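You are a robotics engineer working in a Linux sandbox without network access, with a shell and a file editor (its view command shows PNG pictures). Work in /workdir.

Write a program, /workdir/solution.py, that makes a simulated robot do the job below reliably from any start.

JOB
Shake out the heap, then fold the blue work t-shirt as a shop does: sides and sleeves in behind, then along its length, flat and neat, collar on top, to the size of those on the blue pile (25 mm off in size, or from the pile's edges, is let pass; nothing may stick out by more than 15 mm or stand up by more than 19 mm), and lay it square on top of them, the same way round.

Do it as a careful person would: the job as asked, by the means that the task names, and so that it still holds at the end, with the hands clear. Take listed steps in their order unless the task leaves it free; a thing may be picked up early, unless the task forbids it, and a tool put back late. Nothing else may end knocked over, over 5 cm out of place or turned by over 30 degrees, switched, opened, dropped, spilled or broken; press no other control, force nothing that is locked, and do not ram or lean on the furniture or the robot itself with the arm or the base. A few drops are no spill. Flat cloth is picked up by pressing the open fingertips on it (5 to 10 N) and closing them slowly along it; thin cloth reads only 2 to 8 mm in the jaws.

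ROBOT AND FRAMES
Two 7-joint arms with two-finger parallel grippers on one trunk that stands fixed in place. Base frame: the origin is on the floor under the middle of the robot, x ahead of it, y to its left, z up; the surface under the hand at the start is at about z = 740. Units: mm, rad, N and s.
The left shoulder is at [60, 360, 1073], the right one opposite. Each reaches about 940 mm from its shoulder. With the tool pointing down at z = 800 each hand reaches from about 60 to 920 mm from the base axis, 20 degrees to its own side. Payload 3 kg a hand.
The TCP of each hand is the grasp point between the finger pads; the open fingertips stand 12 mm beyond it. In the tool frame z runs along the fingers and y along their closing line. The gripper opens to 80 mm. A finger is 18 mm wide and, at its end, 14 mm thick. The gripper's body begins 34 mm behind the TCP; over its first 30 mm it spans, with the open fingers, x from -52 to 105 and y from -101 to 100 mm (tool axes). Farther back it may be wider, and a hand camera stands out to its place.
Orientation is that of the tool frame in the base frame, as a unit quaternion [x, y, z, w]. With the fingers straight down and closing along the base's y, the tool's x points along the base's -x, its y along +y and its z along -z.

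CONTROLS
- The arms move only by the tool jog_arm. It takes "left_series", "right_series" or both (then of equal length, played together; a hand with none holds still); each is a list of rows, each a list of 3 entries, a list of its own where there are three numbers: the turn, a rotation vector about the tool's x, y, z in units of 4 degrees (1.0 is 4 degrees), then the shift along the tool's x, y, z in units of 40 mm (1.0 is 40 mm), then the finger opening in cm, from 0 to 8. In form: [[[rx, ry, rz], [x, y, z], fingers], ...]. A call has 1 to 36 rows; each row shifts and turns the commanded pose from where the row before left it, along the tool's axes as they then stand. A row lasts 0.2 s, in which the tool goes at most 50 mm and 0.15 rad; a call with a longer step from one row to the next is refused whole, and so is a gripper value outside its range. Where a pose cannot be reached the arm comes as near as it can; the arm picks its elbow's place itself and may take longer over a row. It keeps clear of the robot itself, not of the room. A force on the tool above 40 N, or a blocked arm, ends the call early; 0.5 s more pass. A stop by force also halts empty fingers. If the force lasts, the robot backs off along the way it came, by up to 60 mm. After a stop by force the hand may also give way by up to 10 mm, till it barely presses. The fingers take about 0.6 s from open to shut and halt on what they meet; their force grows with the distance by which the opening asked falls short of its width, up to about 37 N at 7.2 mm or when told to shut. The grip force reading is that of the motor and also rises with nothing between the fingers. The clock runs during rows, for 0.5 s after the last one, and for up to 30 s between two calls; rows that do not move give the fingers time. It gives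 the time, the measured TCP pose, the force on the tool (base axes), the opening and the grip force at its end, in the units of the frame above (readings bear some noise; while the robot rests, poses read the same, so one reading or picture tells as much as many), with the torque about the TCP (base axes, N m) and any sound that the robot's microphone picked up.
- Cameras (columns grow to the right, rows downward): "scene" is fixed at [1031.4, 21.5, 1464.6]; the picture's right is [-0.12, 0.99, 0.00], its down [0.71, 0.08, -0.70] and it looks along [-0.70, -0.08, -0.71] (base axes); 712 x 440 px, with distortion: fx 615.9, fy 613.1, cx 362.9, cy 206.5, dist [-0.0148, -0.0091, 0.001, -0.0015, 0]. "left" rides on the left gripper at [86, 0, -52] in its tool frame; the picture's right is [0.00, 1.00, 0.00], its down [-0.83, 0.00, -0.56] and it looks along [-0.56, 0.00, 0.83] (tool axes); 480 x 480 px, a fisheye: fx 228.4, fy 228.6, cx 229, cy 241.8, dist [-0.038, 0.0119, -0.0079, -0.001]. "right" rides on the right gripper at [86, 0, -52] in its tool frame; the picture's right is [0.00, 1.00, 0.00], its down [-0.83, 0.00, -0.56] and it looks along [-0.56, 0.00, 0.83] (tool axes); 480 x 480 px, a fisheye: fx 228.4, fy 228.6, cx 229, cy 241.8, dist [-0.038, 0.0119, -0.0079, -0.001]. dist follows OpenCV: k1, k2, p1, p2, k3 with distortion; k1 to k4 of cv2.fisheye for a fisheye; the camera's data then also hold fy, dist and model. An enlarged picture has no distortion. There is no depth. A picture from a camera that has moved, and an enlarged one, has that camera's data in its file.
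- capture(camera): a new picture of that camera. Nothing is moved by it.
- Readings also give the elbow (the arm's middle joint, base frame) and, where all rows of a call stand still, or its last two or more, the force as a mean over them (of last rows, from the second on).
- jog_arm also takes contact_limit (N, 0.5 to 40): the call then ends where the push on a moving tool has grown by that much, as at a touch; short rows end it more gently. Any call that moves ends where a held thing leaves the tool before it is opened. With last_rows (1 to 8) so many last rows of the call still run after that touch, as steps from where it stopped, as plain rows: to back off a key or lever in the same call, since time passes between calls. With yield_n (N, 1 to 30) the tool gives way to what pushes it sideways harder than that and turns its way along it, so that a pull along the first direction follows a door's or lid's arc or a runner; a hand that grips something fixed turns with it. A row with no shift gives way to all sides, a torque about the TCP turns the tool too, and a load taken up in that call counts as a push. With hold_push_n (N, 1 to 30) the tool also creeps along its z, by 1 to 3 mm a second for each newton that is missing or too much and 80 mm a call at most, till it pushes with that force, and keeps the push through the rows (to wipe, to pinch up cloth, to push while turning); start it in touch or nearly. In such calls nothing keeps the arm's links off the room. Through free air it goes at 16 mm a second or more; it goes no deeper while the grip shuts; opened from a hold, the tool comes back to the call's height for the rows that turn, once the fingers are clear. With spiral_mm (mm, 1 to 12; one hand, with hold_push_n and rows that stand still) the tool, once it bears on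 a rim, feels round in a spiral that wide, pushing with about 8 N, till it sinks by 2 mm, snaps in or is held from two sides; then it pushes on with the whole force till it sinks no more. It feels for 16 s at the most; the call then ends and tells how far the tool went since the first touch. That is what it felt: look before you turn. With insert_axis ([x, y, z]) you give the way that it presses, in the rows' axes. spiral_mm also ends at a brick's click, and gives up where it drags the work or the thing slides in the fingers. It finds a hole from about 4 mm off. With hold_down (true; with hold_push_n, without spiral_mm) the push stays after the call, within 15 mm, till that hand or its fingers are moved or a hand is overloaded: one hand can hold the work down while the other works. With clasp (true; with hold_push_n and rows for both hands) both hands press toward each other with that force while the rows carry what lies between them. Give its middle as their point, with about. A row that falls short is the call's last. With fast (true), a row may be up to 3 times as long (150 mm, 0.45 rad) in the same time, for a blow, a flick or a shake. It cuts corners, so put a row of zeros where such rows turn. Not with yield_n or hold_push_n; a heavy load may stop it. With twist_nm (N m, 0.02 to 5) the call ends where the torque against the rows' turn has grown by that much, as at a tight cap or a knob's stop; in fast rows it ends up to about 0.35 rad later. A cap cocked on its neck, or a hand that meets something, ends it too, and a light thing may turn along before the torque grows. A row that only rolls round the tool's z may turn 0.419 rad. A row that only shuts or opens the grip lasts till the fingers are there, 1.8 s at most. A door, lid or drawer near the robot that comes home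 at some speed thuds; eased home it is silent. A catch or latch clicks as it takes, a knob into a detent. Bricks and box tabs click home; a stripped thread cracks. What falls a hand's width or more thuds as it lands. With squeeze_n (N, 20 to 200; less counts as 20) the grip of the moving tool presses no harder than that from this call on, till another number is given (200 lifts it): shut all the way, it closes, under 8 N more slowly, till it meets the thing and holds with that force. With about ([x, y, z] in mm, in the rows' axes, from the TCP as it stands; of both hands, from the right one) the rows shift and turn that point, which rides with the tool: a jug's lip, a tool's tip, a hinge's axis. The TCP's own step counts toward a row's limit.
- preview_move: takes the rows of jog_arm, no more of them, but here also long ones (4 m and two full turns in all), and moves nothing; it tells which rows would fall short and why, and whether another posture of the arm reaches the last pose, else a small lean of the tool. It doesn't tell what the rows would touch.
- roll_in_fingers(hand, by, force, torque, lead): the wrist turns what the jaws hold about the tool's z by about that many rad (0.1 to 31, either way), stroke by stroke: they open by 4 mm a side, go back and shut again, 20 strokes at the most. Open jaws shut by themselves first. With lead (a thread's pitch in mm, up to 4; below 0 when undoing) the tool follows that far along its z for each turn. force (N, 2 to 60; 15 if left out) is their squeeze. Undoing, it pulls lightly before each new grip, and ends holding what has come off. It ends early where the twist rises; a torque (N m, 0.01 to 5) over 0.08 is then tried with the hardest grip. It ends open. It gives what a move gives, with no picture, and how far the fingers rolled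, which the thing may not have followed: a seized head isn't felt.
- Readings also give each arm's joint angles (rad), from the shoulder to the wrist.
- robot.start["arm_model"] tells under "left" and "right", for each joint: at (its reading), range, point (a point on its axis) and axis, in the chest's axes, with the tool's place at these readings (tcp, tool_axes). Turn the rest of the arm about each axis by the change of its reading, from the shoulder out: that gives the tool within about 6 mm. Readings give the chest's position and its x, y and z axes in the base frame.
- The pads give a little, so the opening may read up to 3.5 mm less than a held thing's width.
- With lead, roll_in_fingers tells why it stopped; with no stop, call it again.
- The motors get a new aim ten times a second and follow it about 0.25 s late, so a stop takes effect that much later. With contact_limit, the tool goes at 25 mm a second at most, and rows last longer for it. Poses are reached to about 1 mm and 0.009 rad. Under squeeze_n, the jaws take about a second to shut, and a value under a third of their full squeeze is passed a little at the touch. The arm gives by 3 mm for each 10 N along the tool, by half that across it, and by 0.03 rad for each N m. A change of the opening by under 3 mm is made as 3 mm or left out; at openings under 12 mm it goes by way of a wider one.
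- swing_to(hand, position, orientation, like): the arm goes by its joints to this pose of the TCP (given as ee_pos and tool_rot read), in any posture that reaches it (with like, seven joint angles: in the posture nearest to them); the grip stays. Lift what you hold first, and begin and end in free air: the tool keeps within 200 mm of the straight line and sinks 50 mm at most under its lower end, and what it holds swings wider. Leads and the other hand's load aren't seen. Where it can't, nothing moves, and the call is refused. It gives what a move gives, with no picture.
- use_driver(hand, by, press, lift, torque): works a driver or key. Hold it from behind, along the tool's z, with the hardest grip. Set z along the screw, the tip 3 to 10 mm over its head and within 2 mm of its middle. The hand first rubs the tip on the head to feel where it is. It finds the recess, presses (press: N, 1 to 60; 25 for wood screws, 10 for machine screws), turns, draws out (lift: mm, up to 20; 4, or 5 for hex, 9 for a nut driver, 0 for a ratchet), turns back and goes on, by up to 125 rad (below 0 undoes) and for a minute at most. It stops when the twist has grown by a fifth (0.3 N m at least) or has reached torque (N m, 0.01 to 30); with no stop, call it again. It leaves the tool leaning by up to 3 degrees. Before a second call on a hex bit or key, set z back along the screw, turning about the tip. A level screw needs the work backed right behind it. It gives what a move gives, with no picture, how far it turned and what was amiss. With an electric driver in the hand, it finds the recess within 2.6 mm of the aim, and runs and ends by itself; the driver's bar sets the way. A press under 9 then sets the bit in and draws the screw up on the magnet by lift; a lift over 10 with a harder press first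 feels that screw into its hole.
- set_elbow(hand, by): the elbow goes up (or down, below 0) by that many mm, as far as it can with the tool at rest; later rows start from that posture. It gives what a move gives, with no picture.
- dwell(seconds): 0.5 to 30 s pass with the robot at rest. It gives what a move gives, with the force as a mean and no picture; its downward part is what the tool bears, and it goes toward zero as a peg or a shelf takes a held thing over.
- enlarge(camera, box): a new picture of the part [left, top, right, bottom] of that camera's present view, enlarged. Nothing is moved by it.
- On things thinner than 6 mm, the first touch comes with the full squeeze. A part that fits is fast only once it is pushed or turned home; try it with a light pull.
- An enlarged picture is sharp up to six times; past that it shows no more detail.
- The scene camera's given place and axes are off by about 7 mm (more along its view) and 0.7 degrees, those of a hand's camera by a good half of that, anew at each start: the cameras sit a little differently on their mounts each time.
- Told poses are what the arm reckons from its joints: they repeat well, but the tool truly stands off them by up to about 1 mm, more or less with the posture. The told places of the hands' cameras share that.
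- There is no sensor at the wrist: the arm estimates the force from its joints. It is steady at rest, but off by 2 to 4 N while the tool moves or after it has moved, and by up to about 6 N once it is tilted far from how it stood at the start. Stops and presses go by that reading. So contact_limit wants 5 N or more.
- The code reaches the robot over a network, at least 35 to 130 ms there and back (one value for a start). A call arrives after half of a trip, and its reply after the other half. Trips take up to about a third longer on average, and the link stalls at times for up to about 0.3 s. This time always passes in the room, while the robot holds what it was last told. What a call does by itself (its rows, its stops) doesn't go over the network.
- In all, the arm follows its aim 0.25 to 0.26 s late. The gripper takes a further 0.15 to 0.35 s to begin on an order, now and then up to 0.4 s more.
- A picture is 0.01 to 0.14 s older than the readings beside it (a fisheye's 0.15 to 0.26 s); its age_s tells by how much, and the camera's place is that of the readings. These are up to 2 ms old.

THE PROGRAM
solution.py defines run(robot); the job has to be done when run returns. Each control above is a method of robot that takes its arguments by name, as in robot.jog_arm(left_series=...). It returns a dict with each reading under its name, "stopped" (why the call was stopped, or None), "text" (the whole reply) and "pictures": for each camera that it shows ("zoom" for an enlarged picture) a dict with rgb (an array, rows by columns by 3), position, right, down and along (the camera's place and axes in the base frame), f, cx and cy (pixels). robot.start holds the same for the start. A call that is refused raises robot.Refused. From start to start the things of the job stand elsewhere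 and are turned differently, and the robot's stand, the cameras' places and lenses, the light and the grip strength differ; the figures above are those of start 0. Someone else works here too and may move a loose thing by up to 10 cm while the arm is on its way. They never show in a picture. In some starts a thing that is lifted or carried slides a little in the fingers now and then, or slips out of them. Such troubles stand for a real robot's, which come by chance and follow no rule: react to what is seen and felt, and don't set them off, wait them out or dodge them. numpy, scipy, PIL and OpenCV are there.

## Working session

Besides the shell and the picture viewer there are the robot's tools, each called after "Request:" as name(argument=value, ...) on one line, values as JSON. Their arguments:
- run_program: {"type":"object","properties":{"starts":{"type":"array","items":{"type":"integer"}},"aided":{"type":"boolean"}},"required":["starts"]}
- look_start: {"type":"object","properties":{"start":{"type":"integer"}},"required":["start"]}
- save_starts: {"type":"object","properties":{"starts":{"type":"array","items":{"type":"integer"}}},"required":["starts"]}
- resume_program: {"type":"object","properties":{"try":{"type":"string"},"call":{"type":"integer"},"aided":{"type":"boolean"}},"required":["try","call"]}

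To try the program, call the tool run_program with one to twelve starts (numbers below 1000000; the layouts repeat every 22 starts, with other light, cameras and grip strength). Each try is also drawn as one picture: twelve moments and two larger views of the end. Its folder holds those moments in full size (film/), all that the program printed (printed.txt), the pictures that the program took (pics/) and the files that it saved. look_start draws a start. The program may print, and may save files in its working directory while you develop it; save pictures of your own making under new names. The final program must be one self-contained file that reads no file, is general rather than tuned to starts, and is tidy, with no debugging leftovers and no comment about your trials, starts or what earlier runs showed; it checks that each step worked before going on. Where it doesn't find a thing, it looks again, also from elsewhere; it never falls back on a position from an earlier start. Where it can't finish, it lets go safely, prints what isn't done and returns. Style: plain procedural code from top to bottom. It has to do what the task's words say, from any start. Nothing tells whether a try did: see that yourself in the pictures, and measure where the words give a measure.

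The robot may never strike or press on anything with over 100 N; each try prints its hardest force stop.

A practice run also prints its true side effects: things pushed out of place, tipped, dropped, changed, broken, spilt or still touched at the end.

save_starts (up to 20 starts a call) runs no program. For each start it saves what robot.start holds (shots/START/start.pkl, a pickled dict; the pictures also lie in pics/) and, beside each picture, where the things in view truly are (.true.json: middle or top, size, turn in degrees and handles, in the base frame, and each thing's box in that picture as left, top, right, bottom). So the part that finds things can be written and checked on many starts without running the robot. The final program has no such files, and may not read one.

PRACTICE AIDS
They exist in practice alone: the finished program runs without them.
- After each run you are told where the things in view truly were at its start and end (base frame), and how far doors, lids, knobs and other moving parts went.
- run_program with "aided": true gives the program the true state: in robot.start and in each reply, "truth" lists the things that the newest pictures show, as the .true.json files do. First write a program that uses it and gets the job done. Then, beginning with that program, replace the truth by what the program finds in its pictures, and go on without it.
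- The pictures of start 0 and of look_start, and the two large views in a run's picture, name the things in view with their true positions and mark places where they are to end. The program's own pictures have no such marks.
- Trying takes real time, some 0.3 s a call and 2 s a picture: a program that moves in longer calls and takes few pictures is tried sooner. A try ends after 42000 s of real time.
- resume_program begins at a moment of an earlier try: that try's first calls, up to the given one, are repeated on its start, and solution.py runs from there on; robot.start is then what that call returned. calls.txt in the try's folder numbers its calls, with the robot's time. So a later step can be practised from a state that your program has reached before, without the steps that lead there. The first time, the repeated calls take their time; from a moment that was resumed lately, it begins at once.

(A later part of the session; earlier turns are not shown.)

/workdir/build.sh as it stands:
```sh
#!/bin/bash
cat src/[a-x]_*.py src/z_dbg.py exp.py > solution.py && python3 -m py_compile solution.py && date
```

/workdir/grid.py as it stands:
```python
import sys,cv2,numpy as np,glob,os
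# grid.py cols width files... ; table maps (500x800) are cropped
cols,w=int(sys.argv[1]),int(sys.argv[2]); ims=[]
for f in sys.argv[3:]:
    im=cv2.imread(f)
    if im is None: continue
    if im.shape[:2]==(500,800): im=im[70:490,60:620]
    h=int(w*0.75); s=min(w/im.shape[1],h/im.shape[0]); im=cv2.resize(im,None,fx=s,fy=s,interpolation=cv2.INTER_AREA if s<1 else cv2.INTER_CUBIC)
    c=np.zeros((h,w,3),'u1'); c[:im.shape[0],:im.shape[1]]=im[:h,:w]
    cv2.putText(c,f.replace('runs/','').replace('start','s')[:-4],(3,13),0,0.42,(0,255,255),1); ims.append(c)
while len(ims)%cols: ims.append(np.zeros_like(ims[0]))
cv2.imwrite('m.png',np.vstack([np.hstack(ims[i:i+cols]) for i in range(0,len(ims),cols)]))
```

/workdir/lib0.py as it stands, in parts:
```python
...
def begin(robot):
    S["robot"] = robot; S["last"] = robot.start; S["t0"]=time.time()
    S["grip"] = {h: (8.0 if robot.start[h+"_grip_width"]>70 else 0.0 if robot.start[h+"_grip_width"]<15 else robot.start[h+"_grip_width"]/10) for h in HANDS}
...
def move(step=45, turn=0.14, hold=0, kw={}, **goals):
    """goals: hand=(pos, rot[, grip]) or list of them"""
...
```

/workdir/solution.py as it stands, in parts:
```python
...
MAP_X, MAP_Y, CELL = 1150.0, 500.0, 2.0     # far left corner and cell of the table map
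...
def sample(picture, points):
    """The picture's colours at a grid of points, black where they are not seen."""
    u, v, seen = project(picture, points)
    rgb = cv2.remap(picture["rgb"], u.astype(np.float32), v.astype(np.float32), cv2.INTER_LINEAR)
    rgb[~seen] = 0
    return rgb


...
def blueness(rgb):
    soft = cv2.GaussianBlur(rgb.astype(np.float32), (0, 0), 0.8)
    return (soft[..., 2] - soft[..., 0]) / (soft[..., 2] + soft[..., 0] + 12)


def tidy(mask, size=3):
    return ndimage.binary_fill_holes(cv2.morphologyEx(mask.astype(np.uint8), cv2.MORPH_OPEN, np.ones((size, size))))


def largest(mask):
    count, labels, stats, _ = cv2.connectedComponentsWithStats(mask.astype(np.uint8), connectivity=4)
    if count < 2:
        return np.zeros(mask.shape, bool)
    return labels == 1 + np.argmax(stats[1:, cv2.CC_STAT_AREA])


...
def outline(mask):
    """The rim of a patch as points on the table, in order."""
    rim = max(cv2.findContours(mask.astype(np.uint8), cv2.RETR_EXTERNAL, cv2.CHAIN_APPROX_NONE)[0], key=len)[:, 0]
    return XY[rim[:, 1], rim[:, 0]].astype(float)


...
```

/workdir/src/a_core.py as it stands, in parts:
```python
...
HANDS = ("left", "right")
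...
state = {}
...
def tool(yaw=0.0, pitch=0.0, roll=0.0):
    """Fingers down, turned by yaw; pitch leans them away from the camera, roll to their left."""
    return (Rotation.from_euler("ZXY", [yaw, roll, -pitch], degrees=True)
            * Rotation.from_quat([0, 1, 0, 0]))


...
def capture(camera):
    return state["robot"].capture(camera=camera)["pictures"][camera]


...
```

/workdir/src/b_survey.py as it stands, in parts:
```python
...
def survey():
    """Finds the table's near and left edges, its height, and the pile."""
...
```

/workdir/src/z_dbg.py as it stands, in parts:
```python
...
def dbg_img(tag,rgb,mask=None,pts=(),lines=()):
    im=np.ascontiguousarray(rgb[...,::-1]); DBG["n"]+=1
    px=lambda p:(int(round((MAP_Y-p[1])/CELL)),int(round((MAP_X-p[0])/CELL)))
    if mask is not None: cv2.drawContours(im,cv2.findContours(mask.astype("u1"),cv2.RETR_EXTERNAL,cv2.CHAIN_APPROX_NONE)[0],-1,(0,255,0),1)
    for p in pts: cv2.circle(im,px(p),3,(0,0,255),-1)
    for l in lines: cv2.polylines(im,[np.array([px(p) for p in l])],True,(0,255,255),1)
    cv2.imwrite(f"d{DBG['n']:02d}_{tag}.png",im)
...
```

View /workdir/m.png

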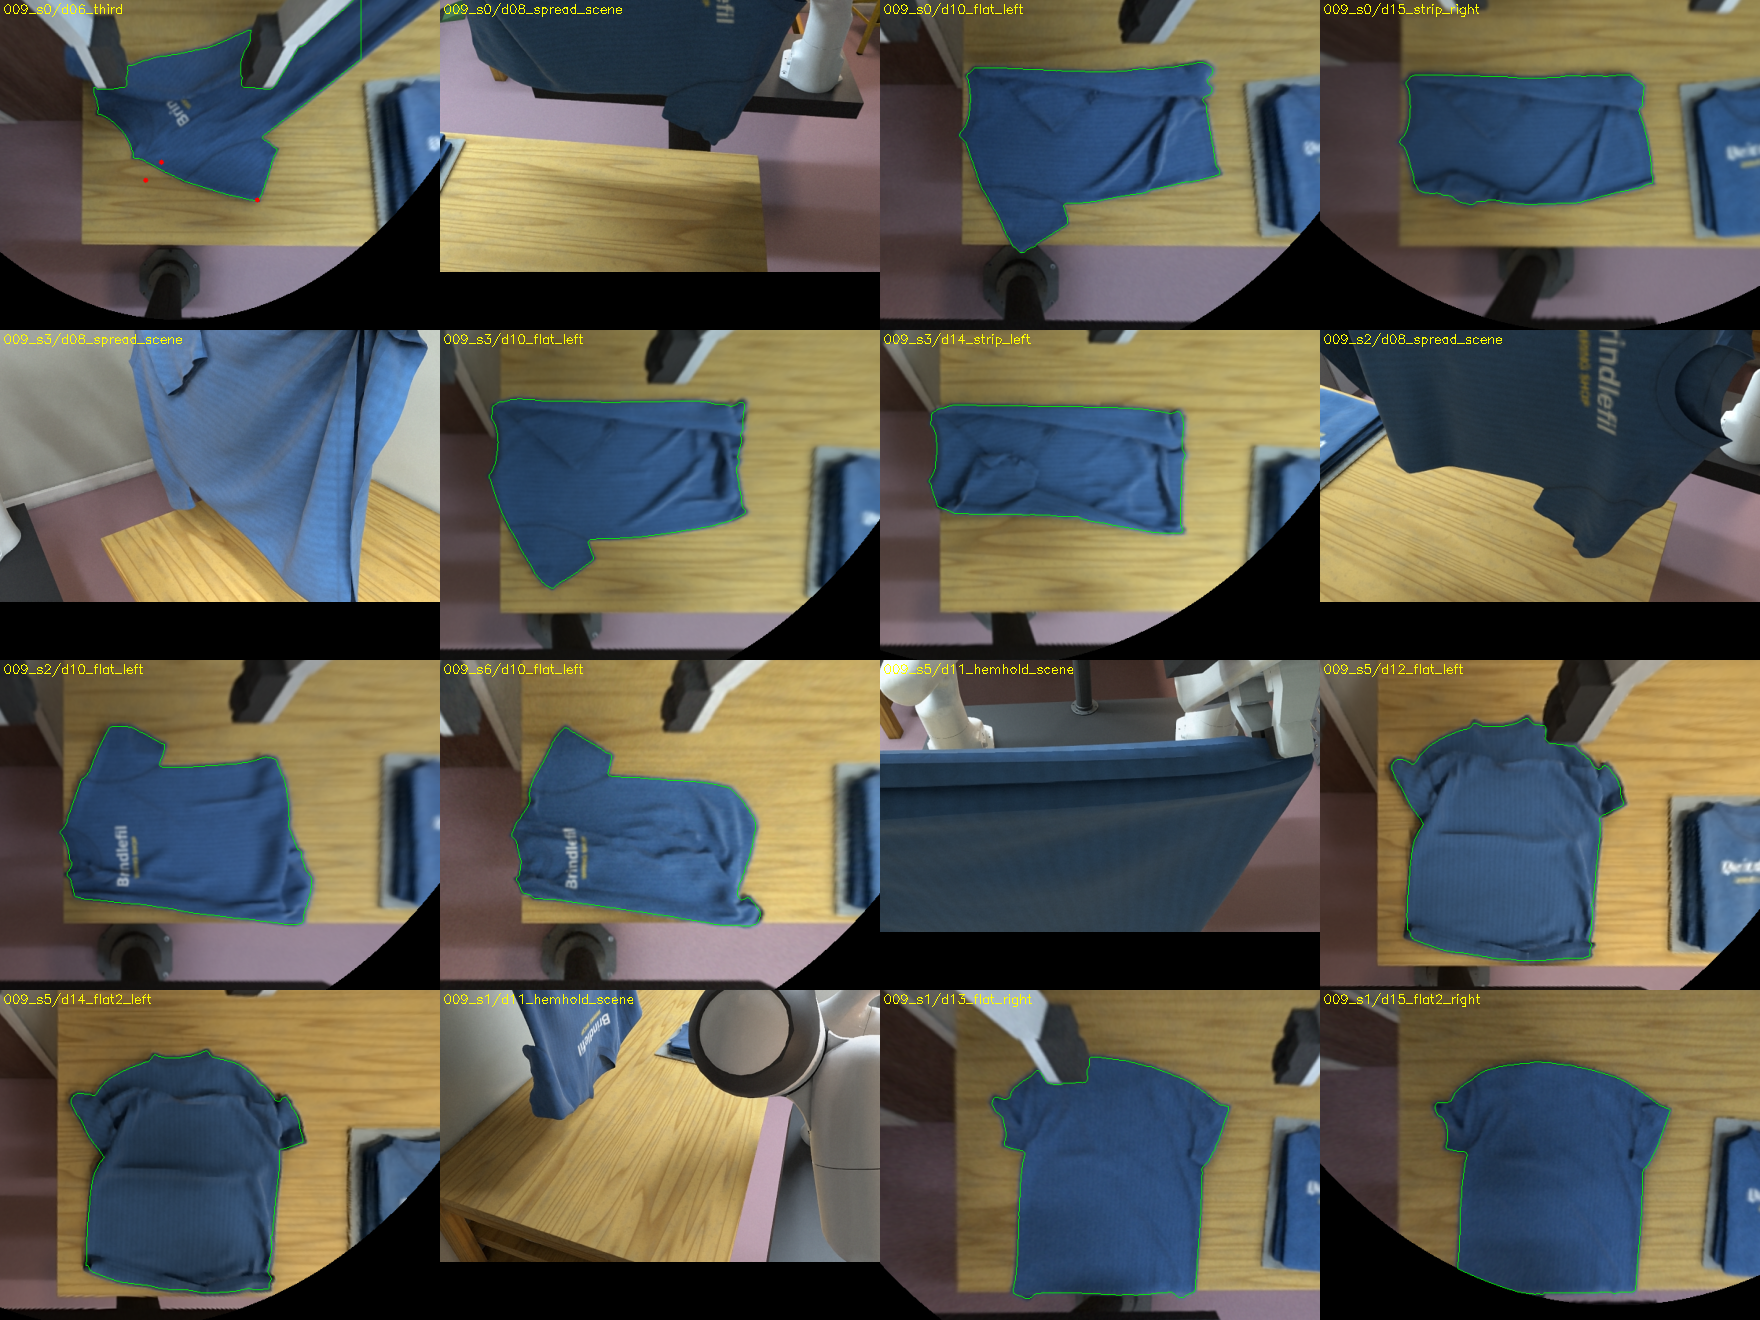

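```bash
cd /workdir && cp exp.py exp009.py && grep -h -E "^\[(flat|strip|laid|spread)\]" runs/009_start[0326]/log.txt | cut -c1-200; cat > exp.py <<'E'
def run(robot):
    begin(robot)
    survey()
    pics={}
    move(300, right=([480, -330, 1250], tool(0, 60), 80), left=([480, 200, 1100], tool(0, 60), 80))
    move(300, right=([480, -330, 1250], tool(0, 110), 80), left=([480, 200, 1100], tool(0, 110), 80))
    for h in HANDS:
        pics[h]=capture(h); dbg_img("ahead_"+h,pics[h]["rgb"])
    move(300, right=([480, -330, 1250], tool(0, 40), 80), left=([480, 200, 1100], tool(0, 40), 80))
    c=state["pile_xy"]
    for k,(d,z) in enumerate((((60,0),1080),((60,0),1150),((0,120),1100))):
        move(400, right=([c[0]+d[0], c[1]+d[1], z], tool(0, -20), 80))
        r=robot.capture(camera="right"); pics["pile%d"%k]=r["pictures"]["right"]; pics["truth"]=r["truth"]
    pics["near"]=state["near"]; pics["left_end"]=state["left"]
    pickle.dump(pics,open("look.pkl","wb"))
E
./build.sh
```

```text
[spread] t=67.2 wall=884 own [[429, -382, 1305], [399, -434, 996], [454, 87, 858], [407, 5, 1170]] neck [410, 177, 1216] top 1354.0 open 0.11
[laid] t=73.0 wall=975 own [[804, -389, 752], [570, -467, 753], [381, 42, 745], [697, -7, 749]] neck [734, 180, 742] top 785.0 open 0.63
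[flat] t=82.4 wall=1025 own [[811, -389, 756], [570, -467, 752], [388, 50, 746], [686, -33, 748]] neck [741, 164, 742] top 791.0 open 0.61
[strip] t=104.2 wall=1221 own [[794, -397, 756], [550, -470, 752], [503, 22, 741], [677, -32, 749]] neck [728, 161, 742] top 790.0 open 0.55
[spread] t=67.6 wall=958 own [[600, -307, 1288], [572, -326, 922], [632, 122, 861], [572, 25, 1173]] neck [604, 217, 1214] top 1352.0 open 0.1
[laid] t=73.3 wall=1039 own [[380, -327, 741], [657, -318, 741], [832, 105, 748], [489, 3, 741]] neck [499, 217, 744] top 776.0 open 0.65
[flat] t=93.1 wall=1134 own [[389, -323, 742], [656, -318, 741], [831, 105, 747], [489, 2, 741]] neck [497, 215, 743] top 777.0 open 0.66
[spread] t=78.2 wall=1183 own [[423, -345, 1334], [428, -372, 965], [458, 155, 852], [413, 69, 1154]] neck [440, 251, 1219] top 1354.0 open 0.09
[laid] t=84.6 wall=1260 own [[760, -344, 751], [548, -396, 755], [369, 119, 741], [665, 55, 745]] neck [724, 247, 737] top 779.0 open 0.65
[flat] t=92.1 wall=1302 own [[767, -340, 756], [548, -396, 755], [370, 121, 741], [666, 58, 746]] neck [721, 244, 727] top 781.0 open 0.67
[strip] t=118.9 wall=1468 own [[744, -341, 757], [492, -391, 749], [675, 120, 769], [654, 57, 745]] neck [704, 244, 731] top 778.0 open 0.54
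[spread] t=55.6 wall=779 own [[625, -366, 1299], [546, -354, 1023], [641, 93, 864], [581, 10, 1157]] neck [592, 183, 1217] top 1354.0 open 0.11
[laid] t=61.0 wall=876 own [[390, -378, 742], [590, -356, 741], [832, 86, 745], [508, -8, 741]] neck [501, 186, 742] top 778.0 open 0.63
[flat] t=71.3 wall=943 own [[407, -391, 742], [590, -356, 741], [832, 87, 745], [508, -8, 741]] neck [498, 183, 742] top 780.0 open 0.63
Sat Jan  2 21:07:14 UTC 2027
```

Request:
run_program(starts=[0,1,5,4,8,3], aided=true)

```text
start 0: the program ran to its end; ended at 16 s after 14 calls; force stops 0; side effects: none; picture: runs/010_start0/film.png
truly, at the start (base frame, mm): blue work t-shirt middle [649.0, -9.0, 784.0], its own corners (two of the hem, then the upper outer ends) [[631.0, 84.0, 744.0], [669.0, -18.0, 742.0], [513.0, 58.0, 752.0], [702.0, 65.0, 741.0]], the middle of its top edge [628.0, -123.0, 744.0], 12% lying open
truly, at the end (base frame, mm): blue work t-shirt middle [649.0, -9.0, 784.0], its own corners (two of the hem, then the upper outer ends) [[631.0, 84.0, 744.0], [669.0, -18.0, 742.0], [513.0, 58.0, 752.0], [702.0, 65.0, 741.0]], the middle of its top edge [628.0, -123.0, 744.0], 12% lying open; folded blue t-shirt middle [619.0, -714.0, 777.0], turned -83.0 degrees; folded blue t-shirt middle [634.0, -700.0, 757.0], turned -85.0 degrees; shirt board middle [625.0, -709.0, 744.0], turned -84.0 degrees

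start 1: the program ran to its end; ended at 15 s after 14 calls; force stops 0; side effects: none; picture: runs/010_start1/film.png
truly, at the start (base frame, mm): blue work t-shirt middle [536.0, 62.0, 784.0], its own corners (two of the hem, then the upper outer ends) [[516.0, 155.0, 744.0], [557.0, 54.0, 742.0], [398.0, 125.0, 752.0], [588.0, 139.0, 741.0]], the middle of its top edge [519.0, -52.0, 744.0], 12% lying open
truly, at the end (base frame, mm): blue work t-shirt middle [536.0, 62.0, 784.0], its own corners (two of the hem, then the upper outer ends) [[516.0, 155.0, 744.0], [557.0, 54.0, 742.0], [398.0, 125.0, 752.0], [588.0, 139.0, 741.0]], the middle of its top edge [519.0, -52.0, 744.0], 12% lying open; folded blue t-shirt middle [473.0, -777.0, 777.0], turned -94.0 degrees; folded blue t-shirt middle [490.0, -778.0, 757.0], turned -96.0 degrees; shirt board middle [480.0, -773.0, 744.0], turned -95.0 degrees

start 5: the program ran to its end; ended at 17 s after 14 calls; force stops 0; side effects: none; picture: runs/010_start5/film.png
truly, at the start (base frame, mm): blue work t-shirt middle [496.0, 8.0, 784.0], its own corners (two of the hem, then the upper outer ends) [[475.0, 101.0, 744.0], [517.0, 0.0, 742.0], [358.0, 71.0, 752.0], [547.0, 84.0, 741.0]], the middle of its top edge [479.0, -106.0, 744.0], 12% lying open
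truly, at the end (base frame, mm): blue work t-shirt middle [496.0, 8.0, 784.0], its own corners (two of the hem, then the upper outer ends) [[475.0, 101.0, 744.0], [517.0, 0.0, 742.0], [358.0, 71.0, 752.0], [547.0, 84.0, 741.0]], the middle of its top edge [479.0, -106.0, 744.0], 12% lying open; folded blue t-shirt middle [465.0, -664.0, 777.0], turned -88.0 degrees; folded blue t-shirt middle [482.0, -658.0, 757.0], turned -91.0 degrees; shirt board middle [472.0, -660.0, 744.0], turned -90.0 degrees

start 4: the program ran to its end; ended at 17 s after 14 calls; force stops 0; side effects: none; picture: runs/010_start4/film.png
truly, at the start (base frame, mm): blue work t-shirt middle [607.0, -131.0, 784.0], its own corners (two of the hem, then the upper outer ends) [[598.0, -37.0, 744.0], [627.0, -142.0, 742.0], [478.0, -53.0, 752.0], [667.0, -62.0, 741.0]], the middle of its top edge [577.0, -243.0, 744.0], 12% lying open
truly, at the end (base frame, mm): blue work t-shirt middle [607.0, -131.0, 784.0], its own corners (two of the hem, then the upper outer ends) [[598.0, -37.0, 744.0], [627.0, -142.0, 742.0], [478.0, -53.0, 752.0], [667.0, -62.0, 741.0]], the middle of its top edge [577.0, -243.0, 744.0], 12% lying open; folded blue t-shirt middle [550.0, -863.0, 777.0], turned -89.0 degrees; folded blue t-shirt middle [567.0, -857.0, 757.0], turned -91.0 degrees; shirt board middle [556.0, -859.0, 744.0], turned -90.0 degrees

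start 8: the program ran to its end; ended at 16 s after 14 calls; force stops 0; side effects: none; picture: runs/010_start8/film.png
truly, at the start (base frame, mm): blue work t-shirt middle [673.0, 89.0, 784.0], its own corners (two of the hem, then the upper outer ends) [[627.0, 173.0, 744.0], [695.0, 87.0, 742.0], [523.0, 111.0, 752.0], [701.0, 176.0, 741.0]], the middle of its top edge [689.0, -25.0, 744.0], 12% lying open
truly, at the end (base frame, mm): blue work t-shirt middle [673.0, 89.0, 784.0], its own corners (two of the hem, then the upper outer ends) [[627.0, 173.0, 744.0], [695.0, 87.0, 742.0], [523.0, 111.0, 752.0], [701.0, 176.0, 741.0]], the middle of its top edge [689.0, -25.0, 744.0], 12% lying open; folded blue t-shirt middle [624.0, -615.0, 777.0], turned -96.0 degrees; folded blue t-shirt middle [640.0, -617.0, 757.0], turned -99.0 degrees; shirt board middle [631.0, -612.0, 744.0], turned -98.0 degrees

start 3: the program ran to its end; ended at 14 s after 14 calls; force stops 0; side effects: none; picture: runs/010_start3/film.png
truly, at the start (base frame, mm): blue work t-shirt middle [585.0, 31.0, 784.0], its own corners (two of the hem, then the upper outer ends) [[567.0, 124.0, 744.0], [605.0, 22.0, 742.0], [449.0, 98.0, 752.0], [638.0, 105.0, 741.0]], the middle of its top edge [564.0, -83.0, 744.0], 12% lying open
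truly, at the end (base frame, mm): blue work t-shirt middle [585.0, 31.0, 784.0], its own corners (two of the hem, then the upper outer ends) [[567.0, 124.0, 744.0], [605.0, 22.0, 742.0], [449.0, 98.0, 752.0], [638.0, 105.0, 741.0]], the middle of its top edge [564.0, -83.0, 744.0], 12% lying open; folded blue t-shirt middle [509.0, -727.0, 777.0], turned -92.0 degrees; folded blue t-shirt middle [526.0, -726.0, 757.0], turned -94.0 degrees; shirt board middle [516.0, -724.0, 744.0], turned -93.0 degrees
```

```bash
cd /workdir/runs && python3 ../grid.py 4 400 010_start0/d01* 010_start1/d02* 010_start5/d02* 010_start4/d02*; mv m.png ..; cd ..; grep -h survey runs/010*/log.txt | cut -c1-130; python3 - <<'E'
import pickle,numpy as np,cv2
exec(open('solution.py').read())
state['table_z']=740.
ims=[]
for k in (0,1,5,4):
    P=pickle.load(open(f'runs/010_start{k}/look.pkl','rb'))
    t=[x for x in P['truth'] if 'folded' in x['name'] and x['centre'][2]>770][0]
    a=np.radians(t['yaw']+90); c=np.array(t['centre'][:2])
    u,v=np.meshgrid(np.arange(220,-220,-1.),np.arange(200,-200,-1.),indexing='ij')
    xy=c+u[...,None]*[np.cos(a),np.sin(a)]+v[...,None]*[-np.sin(a),np.cos(a)]
    im=sample(P['pile0'],np.concatenate([xy,np.full(u.shape+(1,),780.)],-1))
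    m=largest(tidy(blueness(im)>0.2))
    print(k,'u',u[m].min(),u[m].max(),'v',v[m].min(),v[m].max(),'mid v',v[220][m[220]][[0,-1]],'u at v=0,100,125',[u[:,j][m[:,j]][[0,-1]].tolist() for j in (200,100,75,325)])
    im=np.ascontiguousarray(im[...,::-1]); cv2.rectangle(im,(200-143,220-186),(200+143,220+186),(0,255,255),1); ims.append(im)
a=cv2.imread('m.png'); cv2.imwrite('m.png',np.vstack([a,np.hstack(ims)]))
E
```

```text
[survey] t=2.3 wall=4 near=382.0 left=176.0 pile=[601.25, -716.9600219726562] pile_left=-541.0 own [[631, 84, 744], [669, -18, 742
[survey] t=2.4 wall=3 near=242.0 left=184.0 pile=[466.8599853515625, -768.219970703125] pile_left=-597.0 own [[516, 155, 744], [55
[survey] t=2.4 wall=4 near=282.0 left=236.0 pile=[496.7200012207031, -731.6099853515625] pile_left=-561.0 own [[567, 124, 744], [6
[survey] t=2.1 wall=3 near=342.0 left=98.0 pile=[539.6599731445312, -849.8099975585938] pile_left=-689.0 own [[598, -37, 744], [62
[survey] t=2.6 wall=4 near=238.0 left=392.6 pile=[456.67999267578125, -666.1300048828125] pile_left=-501.0 own [[475, 101, 744], [
[survey] t=2.7 wall=4 near=382.0 left=278.0 pile=[607.8800048828125, -615.02001953125] pile_left=-437.0 own [[627, 173, 744], [695
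0 u -183.0 171.0 v -141.0 141.0 mid v [ 138. -139.] u at v=0,100,125 [[157.0, -183.0], [149.0, -180.0], [145.0, -177.0], [146.0, -179.0]]
1 u -175.0 173.0 v -136.0 142.0 mid v [ 137. -134.] u at v=0,100,125 [[159.0, -175.0], [152.0, -173.0], [148.0, -170.0], [148.0, -171.0]]
5 u -179.0 169.0 v -141.0 138.0 mid v [ 133. -137.] u at v=0,100,125 [[155.0, -178.0], [148.0, -175.0], [143.0, -170.0], [145.0, -176.0]]
4 u -172.0 170.0 v -132.0 140.0 mid v [ 136. -130.] u at v=0,100,125 [[156.0, -172.0], [149.0, -170.0], [144.0, -166.0], [144.0, -167.0]]
```

View /workdir/m.png

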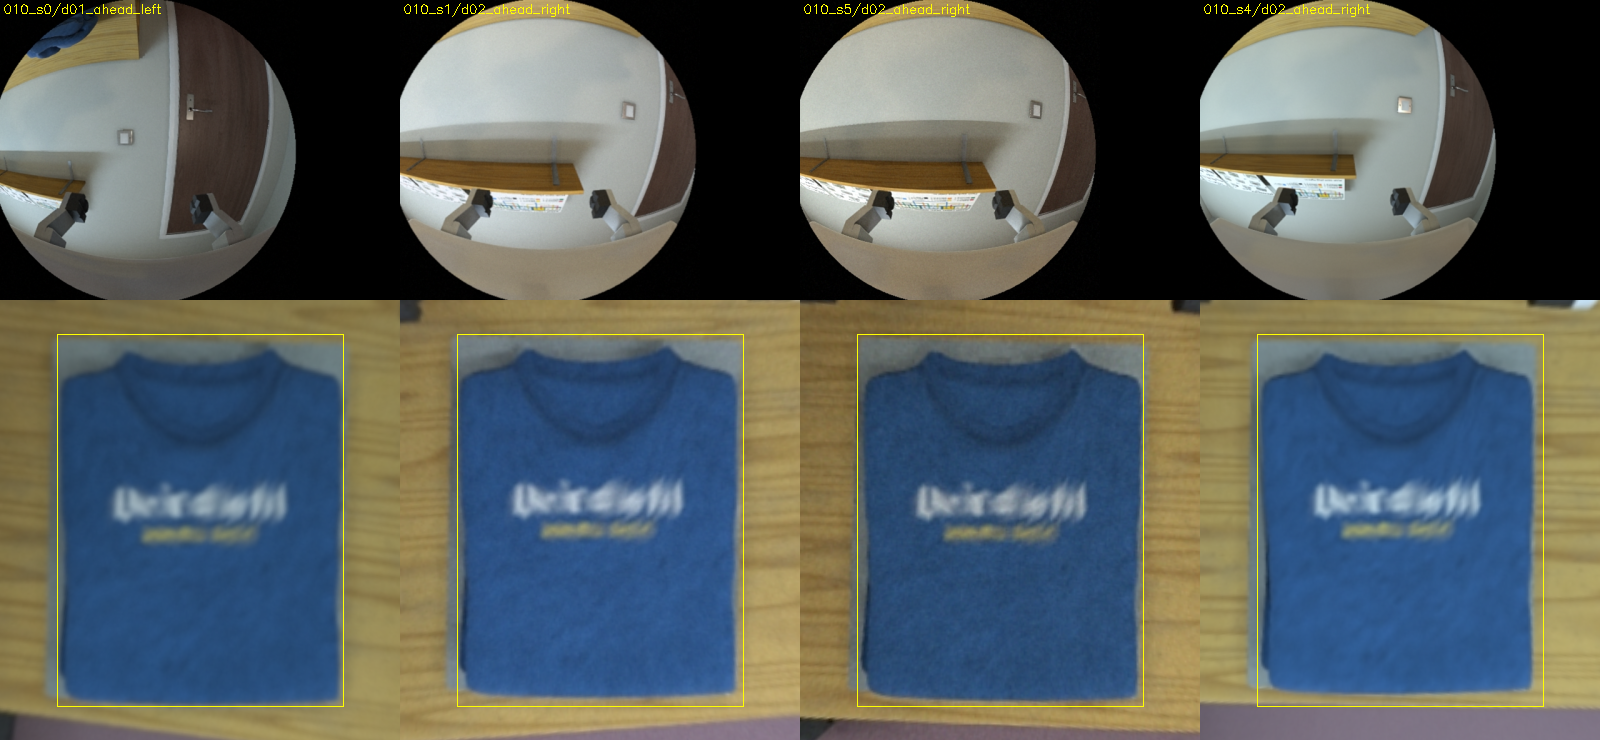

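```bash
cd /workdir && python3 - <<'E'
import cv2,numpy as np
def crop(f): 
    im=cv2.imread(f)[130:420,100:520]; im=cv2.resize(im,None,fx=1.4,fy=1.4,interpolation=cv2.INTER_CUBIC)
    return np.clip((im.astype(float)-20)*1.45,0,255).astype('u1')
r='runs/009_start'
a=np.hstack([crop(r+'0/d11_flat_right.png'),crop(r+'3/d11_flat_right.png'),crop(r+'3/d15_strip_right.png')])
b=np.hstack([cv2.resize(cv2.imread(f),(588,363)) for f in (r+'0/d09_laid_scene.png',r+'3/d09_laid_scene.png',r+'2/d09_laid_scene.png')])
c=np.hstack([crop(r+'0/d04_tail.png'),crop(r+'3/d04_tail.png'),crop(r+'2/d04_tail.png')])
cv2.imwrite('m.png',np.vstack([a,b,c]))
E
grep -h -E "^\[(tail|hang)\]" runs/009_start*/log.txt | cut -c1-210;  grep -h -E "^\[ss\]" runs/009_start*/log.txt | cut -c1-210
```

```text
[hang] t=25.8 wall=214 length=692.0 own [[654, -33, 951], [526, -4, 1174], [561, -4, 1647], [528, 17, 1054]] neck [642, 13, 1400] top 1690.0 open 0.07
[tail] t=29.3 wall=268 end=[605.6799926757812, -174.6300048828125] out=[-0.08, -1.0] own [[641, -116, 742], [548, 63, 750], [553, 172, 1217], [553, -41, 741]] neck [618, 204, 952] top 1255.0 open 0.16
[hang] t=22.5 wall=272 length=736.0 own [[544, -92, 940], [467, -11, 1170], [484, 7, 1643], [483, -7, 1050]] neck [471, 67, 1404] top 1684.0 open 0.07
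[tail] t=25.4 wall=317 end=[537.3300170898438, -164.6699981689453] out=[0.19, -0.98] own [[541, -170, 745], [483, 146, 765], [474, 183, 1262], [445, 42, 741]] neck [479, 232, 998] top 1293.0 open 0.16
[hang] t=30.0 wall=332 length=656.0 own [[639, 8, 971], [524, -25, 1188], [523, -1, 1640], [512, -28, 1065]] neck [467, 58, 1412] top 1691.0 open 0.08
[tail] t=33.6 wall=399 end=[575.2000122070312, -172.72000122070312] out=[-0.21, -0.98] own [[623, -99, 742], [532, 114, 741], [512, 178, 1172], [465, -58, 741]] neck [487, 210, 924] top 1220.0 open 0.18
[hang] t=26.9 wall=346 length=700.0 own [[609, -29, 957], [474, -37, 1180], [483, 3, 1641], [474, -38, 1057]] neck [443, 48, 1406] top 1686.0 open 0.07
[tail] t=29.6 wall=396 end=[569.6500244140625, -154.7100067138672] out=[-0.05, -1.0] own [[558, -113, 742], [465, 181, 743], [473, 179, 1224], [445, -14, 741]] neck [450, 210, 968] top 1263.0 open 0.18
[hang] t=31.2 wall=319 length=744.0 own [[530, -110, 938], [479, 15, 1162], [483, 1, 1651], [484, 22, 1049]] neck [572, -11, 1398] top 1691.0 open 0.07
[tail] t=34.8 wall=376 end=[425.45001220703125, -158.91000366210938] out=[0.21, -0.98] own [[418, -157, 742], [476, 157, 768], [478, 172, 1275], [508, 68, 741]] neck [575, 147, 1004] top 1303.0 open 0.12
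[hang] t=18.7 wall=166 length=672.0 own [[609, -34, 959], [482, -14, 1183], [523, 4, 1637], [478, 2, 1065]] neck [592, 46, 1412] top 1689.0 open 0.06
[tail] t=21.6 wall=216 end=[558.27001953125, -180.72999572753906] out=[-0.03, -1.0] own [[585, -135, 742], [484, 49, 749], [510, 185, 1188], [519, -57, 741]] neck [557, 201, 940] top 1234.0 open 0.16
[ss] t=74.4 wall=889 own [[706, -432, 743], [710, 18, 741], [305, 135, 755], [289, -541, 743]] neck [370, -181, 742] top 781.0 open 0.67
[ss] t=90.0 wall=1026 own [[749, -318, 745], [710, 134, 741], [330, 241, 746], [330, -423, 748]] neck [394, -78, 751] top 777.0 open 0.67
```

View /workdir/m.png

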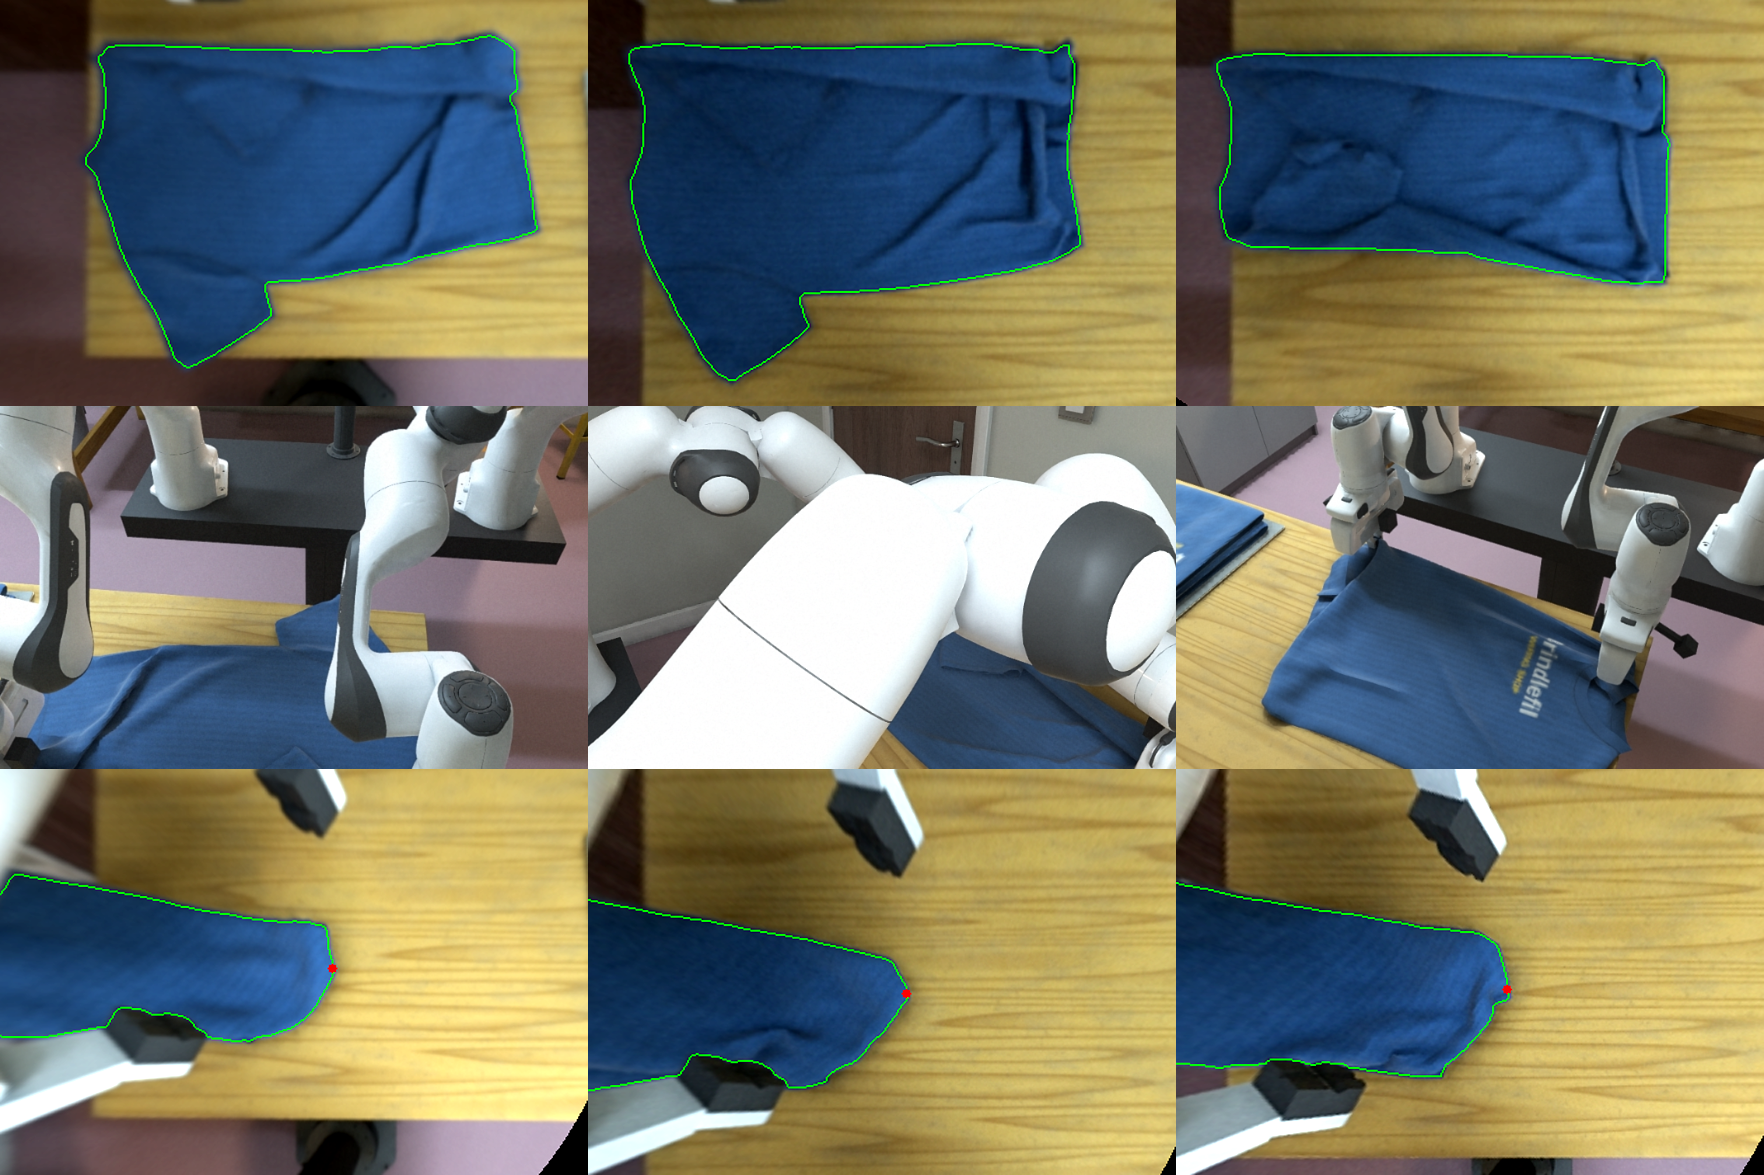

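```bash
cd /workdir && python3 - <<'E'
import cv2,numpy as np
exec(open('solution.py').read())
ims=[]
for f in ('009_start2/d10_flat_left','009_start2/d11_flat_right','009_start0/d10_flat_left','009_start1/d13_flat_right','009_start1/d12_flat_left','009_start5/d14_flat2_left'):
    im=cv2.imread('runs/'+f+'.png'); g=(im[...,1]==255)&(im[...,0]==0)&(im[...,2]==0)
    m=ndimage.binary_fill_holes(g); rim=outline(m)
    ap=cv2.approxPolyDP(rim.astype('f4'),6,True)[:,0]
    print(f,np.round(ap).astype(int).tolist())
    im=np.clip((im.astype(float)-20)*1.4,0,255).astype('u1')
    for p in ap: cv2.circle(im,(int((MAP_Y-p[1])/2),int((MAP_X-p[0])/2)),2,(0,0,255),-1)
    ims.append(cv2.resize(im[120:480,110:530],None,fx=1.35,fy=1.35))
cv2.imwrite('m.png',np.vstack([np.hstack(ims[:3]),np.hstack(ims[3:])]))
E
```

```text
009_start2/d10_flat_left [[840, 100], [728, 152], [702, 176], [598, 210], [574, 228], [496, 198], [462, 210], [412, 192], [402, 166], [388, 8], [364, -128], [338, -342], [340, -386], [418, -410], [456, -412], [584, -354], [686, -348], [756, -322], [764, -294], [746, -222], [738, -32], [746, -24], [796, -38], [840, 46]]
009_start2/d11_flat_right [[840, 138], [800, 146], [728, 178], [702, 200], [592, 230], [576, 242], [496, 216], [460, 228], [430, 212], [410, 214], [364, -80], [334, -332], [338, -362], [456, -392], [610, -328], [702, -318], [756, -298], [764, -266], [746, -194], [740, -16], [798, -18], [844, 60]]
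009_start0/d10_flat_left [[836, -466], [850, -448], [828, -220], [838, 140], [824, 156], [730, 152], [664, 178], [644, 160], [536, 124], [386, 44], [368, 14], [434, -88], [458, -96], [488, -86], [494, -94], [518, -286], [568, -484], [596, -472], [742, -450], [756, -440], [778, -464], [808, -452]]
009_start1/d13_flat_right [[738, 88], [720, 96], [680, 66], [616, 64], [596, 12], [520, 24], [238, 40], [226, 0], [240, -30], [234, -276], [242, -362], [228, -392], [244, -420], [556, -438], [606, -472], [714, -506], [720, -482], [776, -408], [802, -348], [832, -244], [840, -182], [836, -152], [776, -142], [770, -60], [774, -46], [806, -18], [766, 34], [736, 52]]
009_start1/d12_flat_left [[736, 64], [710, 78], [678, 54], [614, 52], [592, 0], [236, 32], [224, 20], [238, -60], [238, -352], [226, -364], [240, -424], [440, -450], [558, -454], [628, -494], [716, -524], [724, -494], [786, -410], [788, -296], [800, -284], [828, -282], [840, -212], [830, -106], [816, -54], [778, 4], [732, 40]]
009_start5/d14_flat2_left [[734, -350], [730, -320], [810, -244], [840, -160], [856, -146], [838, -78], [846, -12], [828, 4], [786, 102], [742, 140], [742, 194], [722, 200], [636, 154], [586, 116], [546, 140], [502, 150], [318, 162], [300, 154], [266, 70], [248, -48], [240, -176], [252, -250], [250, -302], [274, -310], [296, -300], [602, -330], [624, -390], [690, -376]]
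```

View /workdir/m.png

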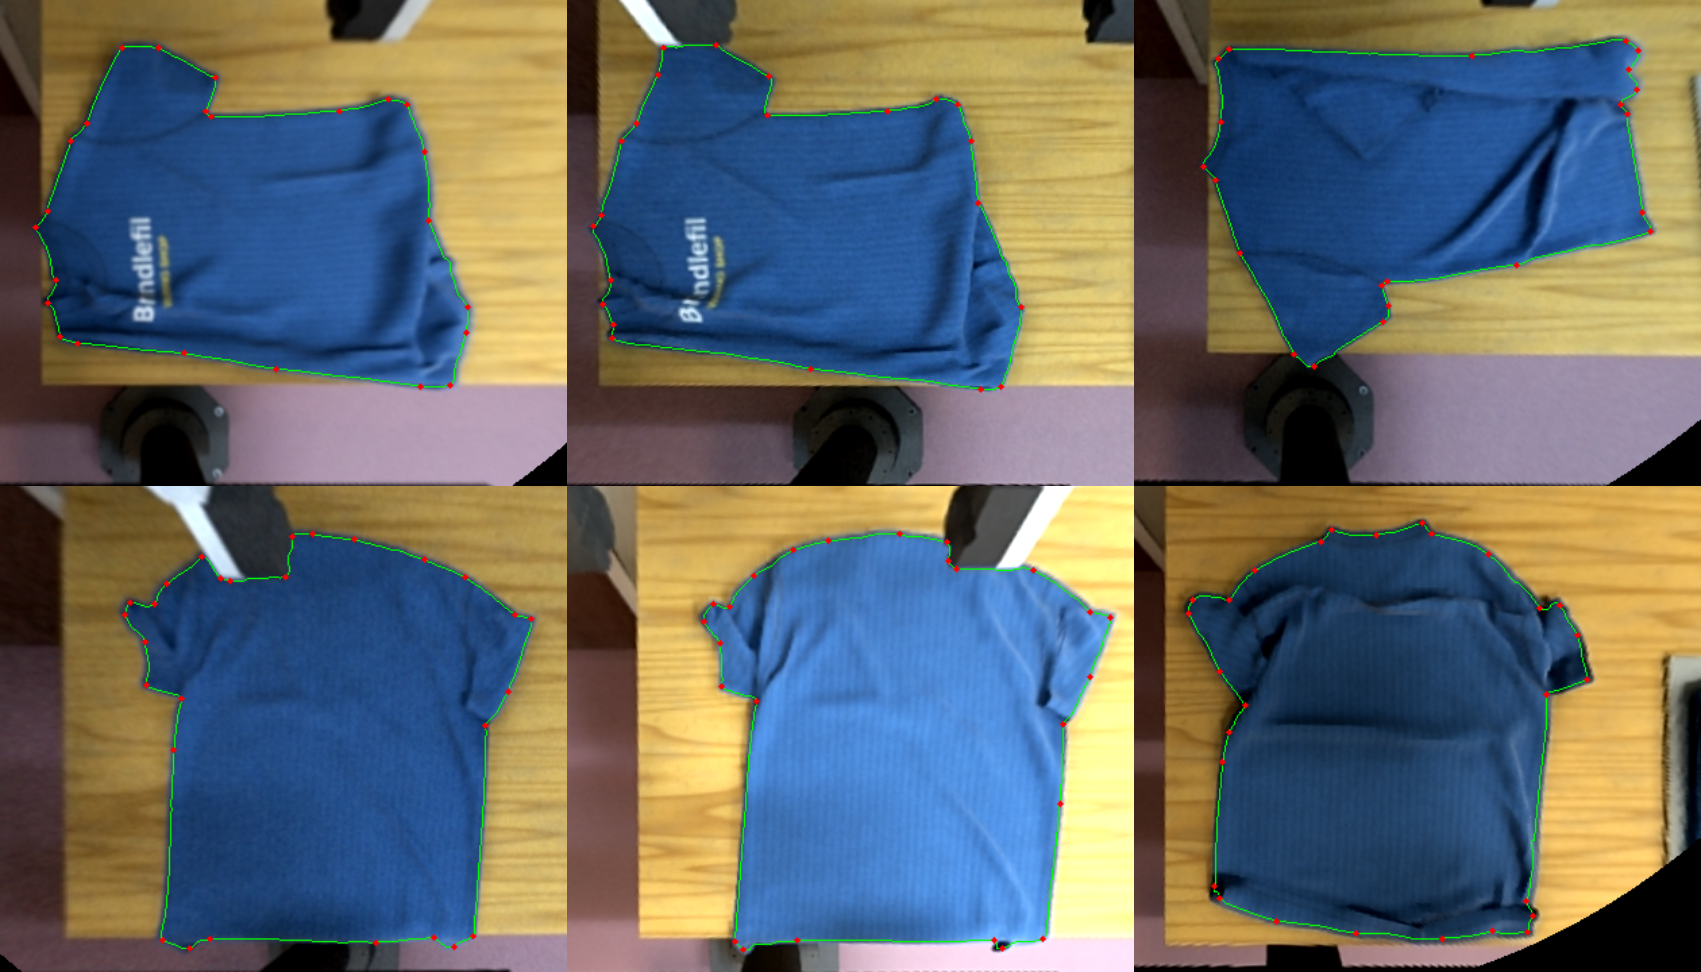

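```bash
cd /workdir && python3 - <<'E'
import cv2,numpy as np
def crop(f): 
    im=cv2.imread(f)[200:420,170:400]; im=cv2.resize(im,None,fx=1.7,fy=1.7,interpolation=cv2.INTER_CUBIC)
    return np.clip((im.astype(float)-20)*1.5,0,255).astype('u1')
F=[f'runs/009_start{k}/d04_tail.png' for k in (1,5,6)]+[f'runs/007_start{k}/d04_tail.png' for k in (0,1,2,3,5)]
ims=[crop(f) for f in F]
cv2.imwrite('m.png',np.vstack([np.hstack(ims[:4]),np.hstack(ims[4:])]))
E
grep -h -E "^\[(tail)\]" runs/007_start[01235]/log.txt | cut -c1-170
```

```text
[tail] t=36.5 wall=358 end=[592.72998046875, -192.5500030517578] out=[-0.16, -0.99] own [[613, -155, 741], [548, 85, 749], [552, 171, 1222], [537, -31, 741]] neck [580, 2
[tail] t=29.4 wall=257 end=[511.45001220703125, -162.91000366210938] out=[0.35, -0.94] own [[510, -167, 742], [408, 120, 759], [413, 180, 1240], [404, 17, 741]] neck [443
[tail] t=35.8 wall=361 end=[576.0, -162.77999877929688] out=[-0.11, -0.99] own [[600, -109, 742], [525, 134, 741], [511, 176, 1189], [476, -30, 741]] neck [519, 221, 946]
[tail] t=38.1 wall=426 end=[551.0, -158.86000061035156] out=[0.01, -1.0] own [[513, -111, 742], [441, 174, 742], [449, 183, 1228], [460, -26, 741]] neck [430, 212, 967] t
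[tail] t=43.7 wall=456 end=[387.0, -168.8000030517578] out=[-0.12, -0.99] own [[403, -157, 742], [417, 129, 758], [406, 173, 1263], [450, 38, 741]] neck [511, 127, 995] t
```

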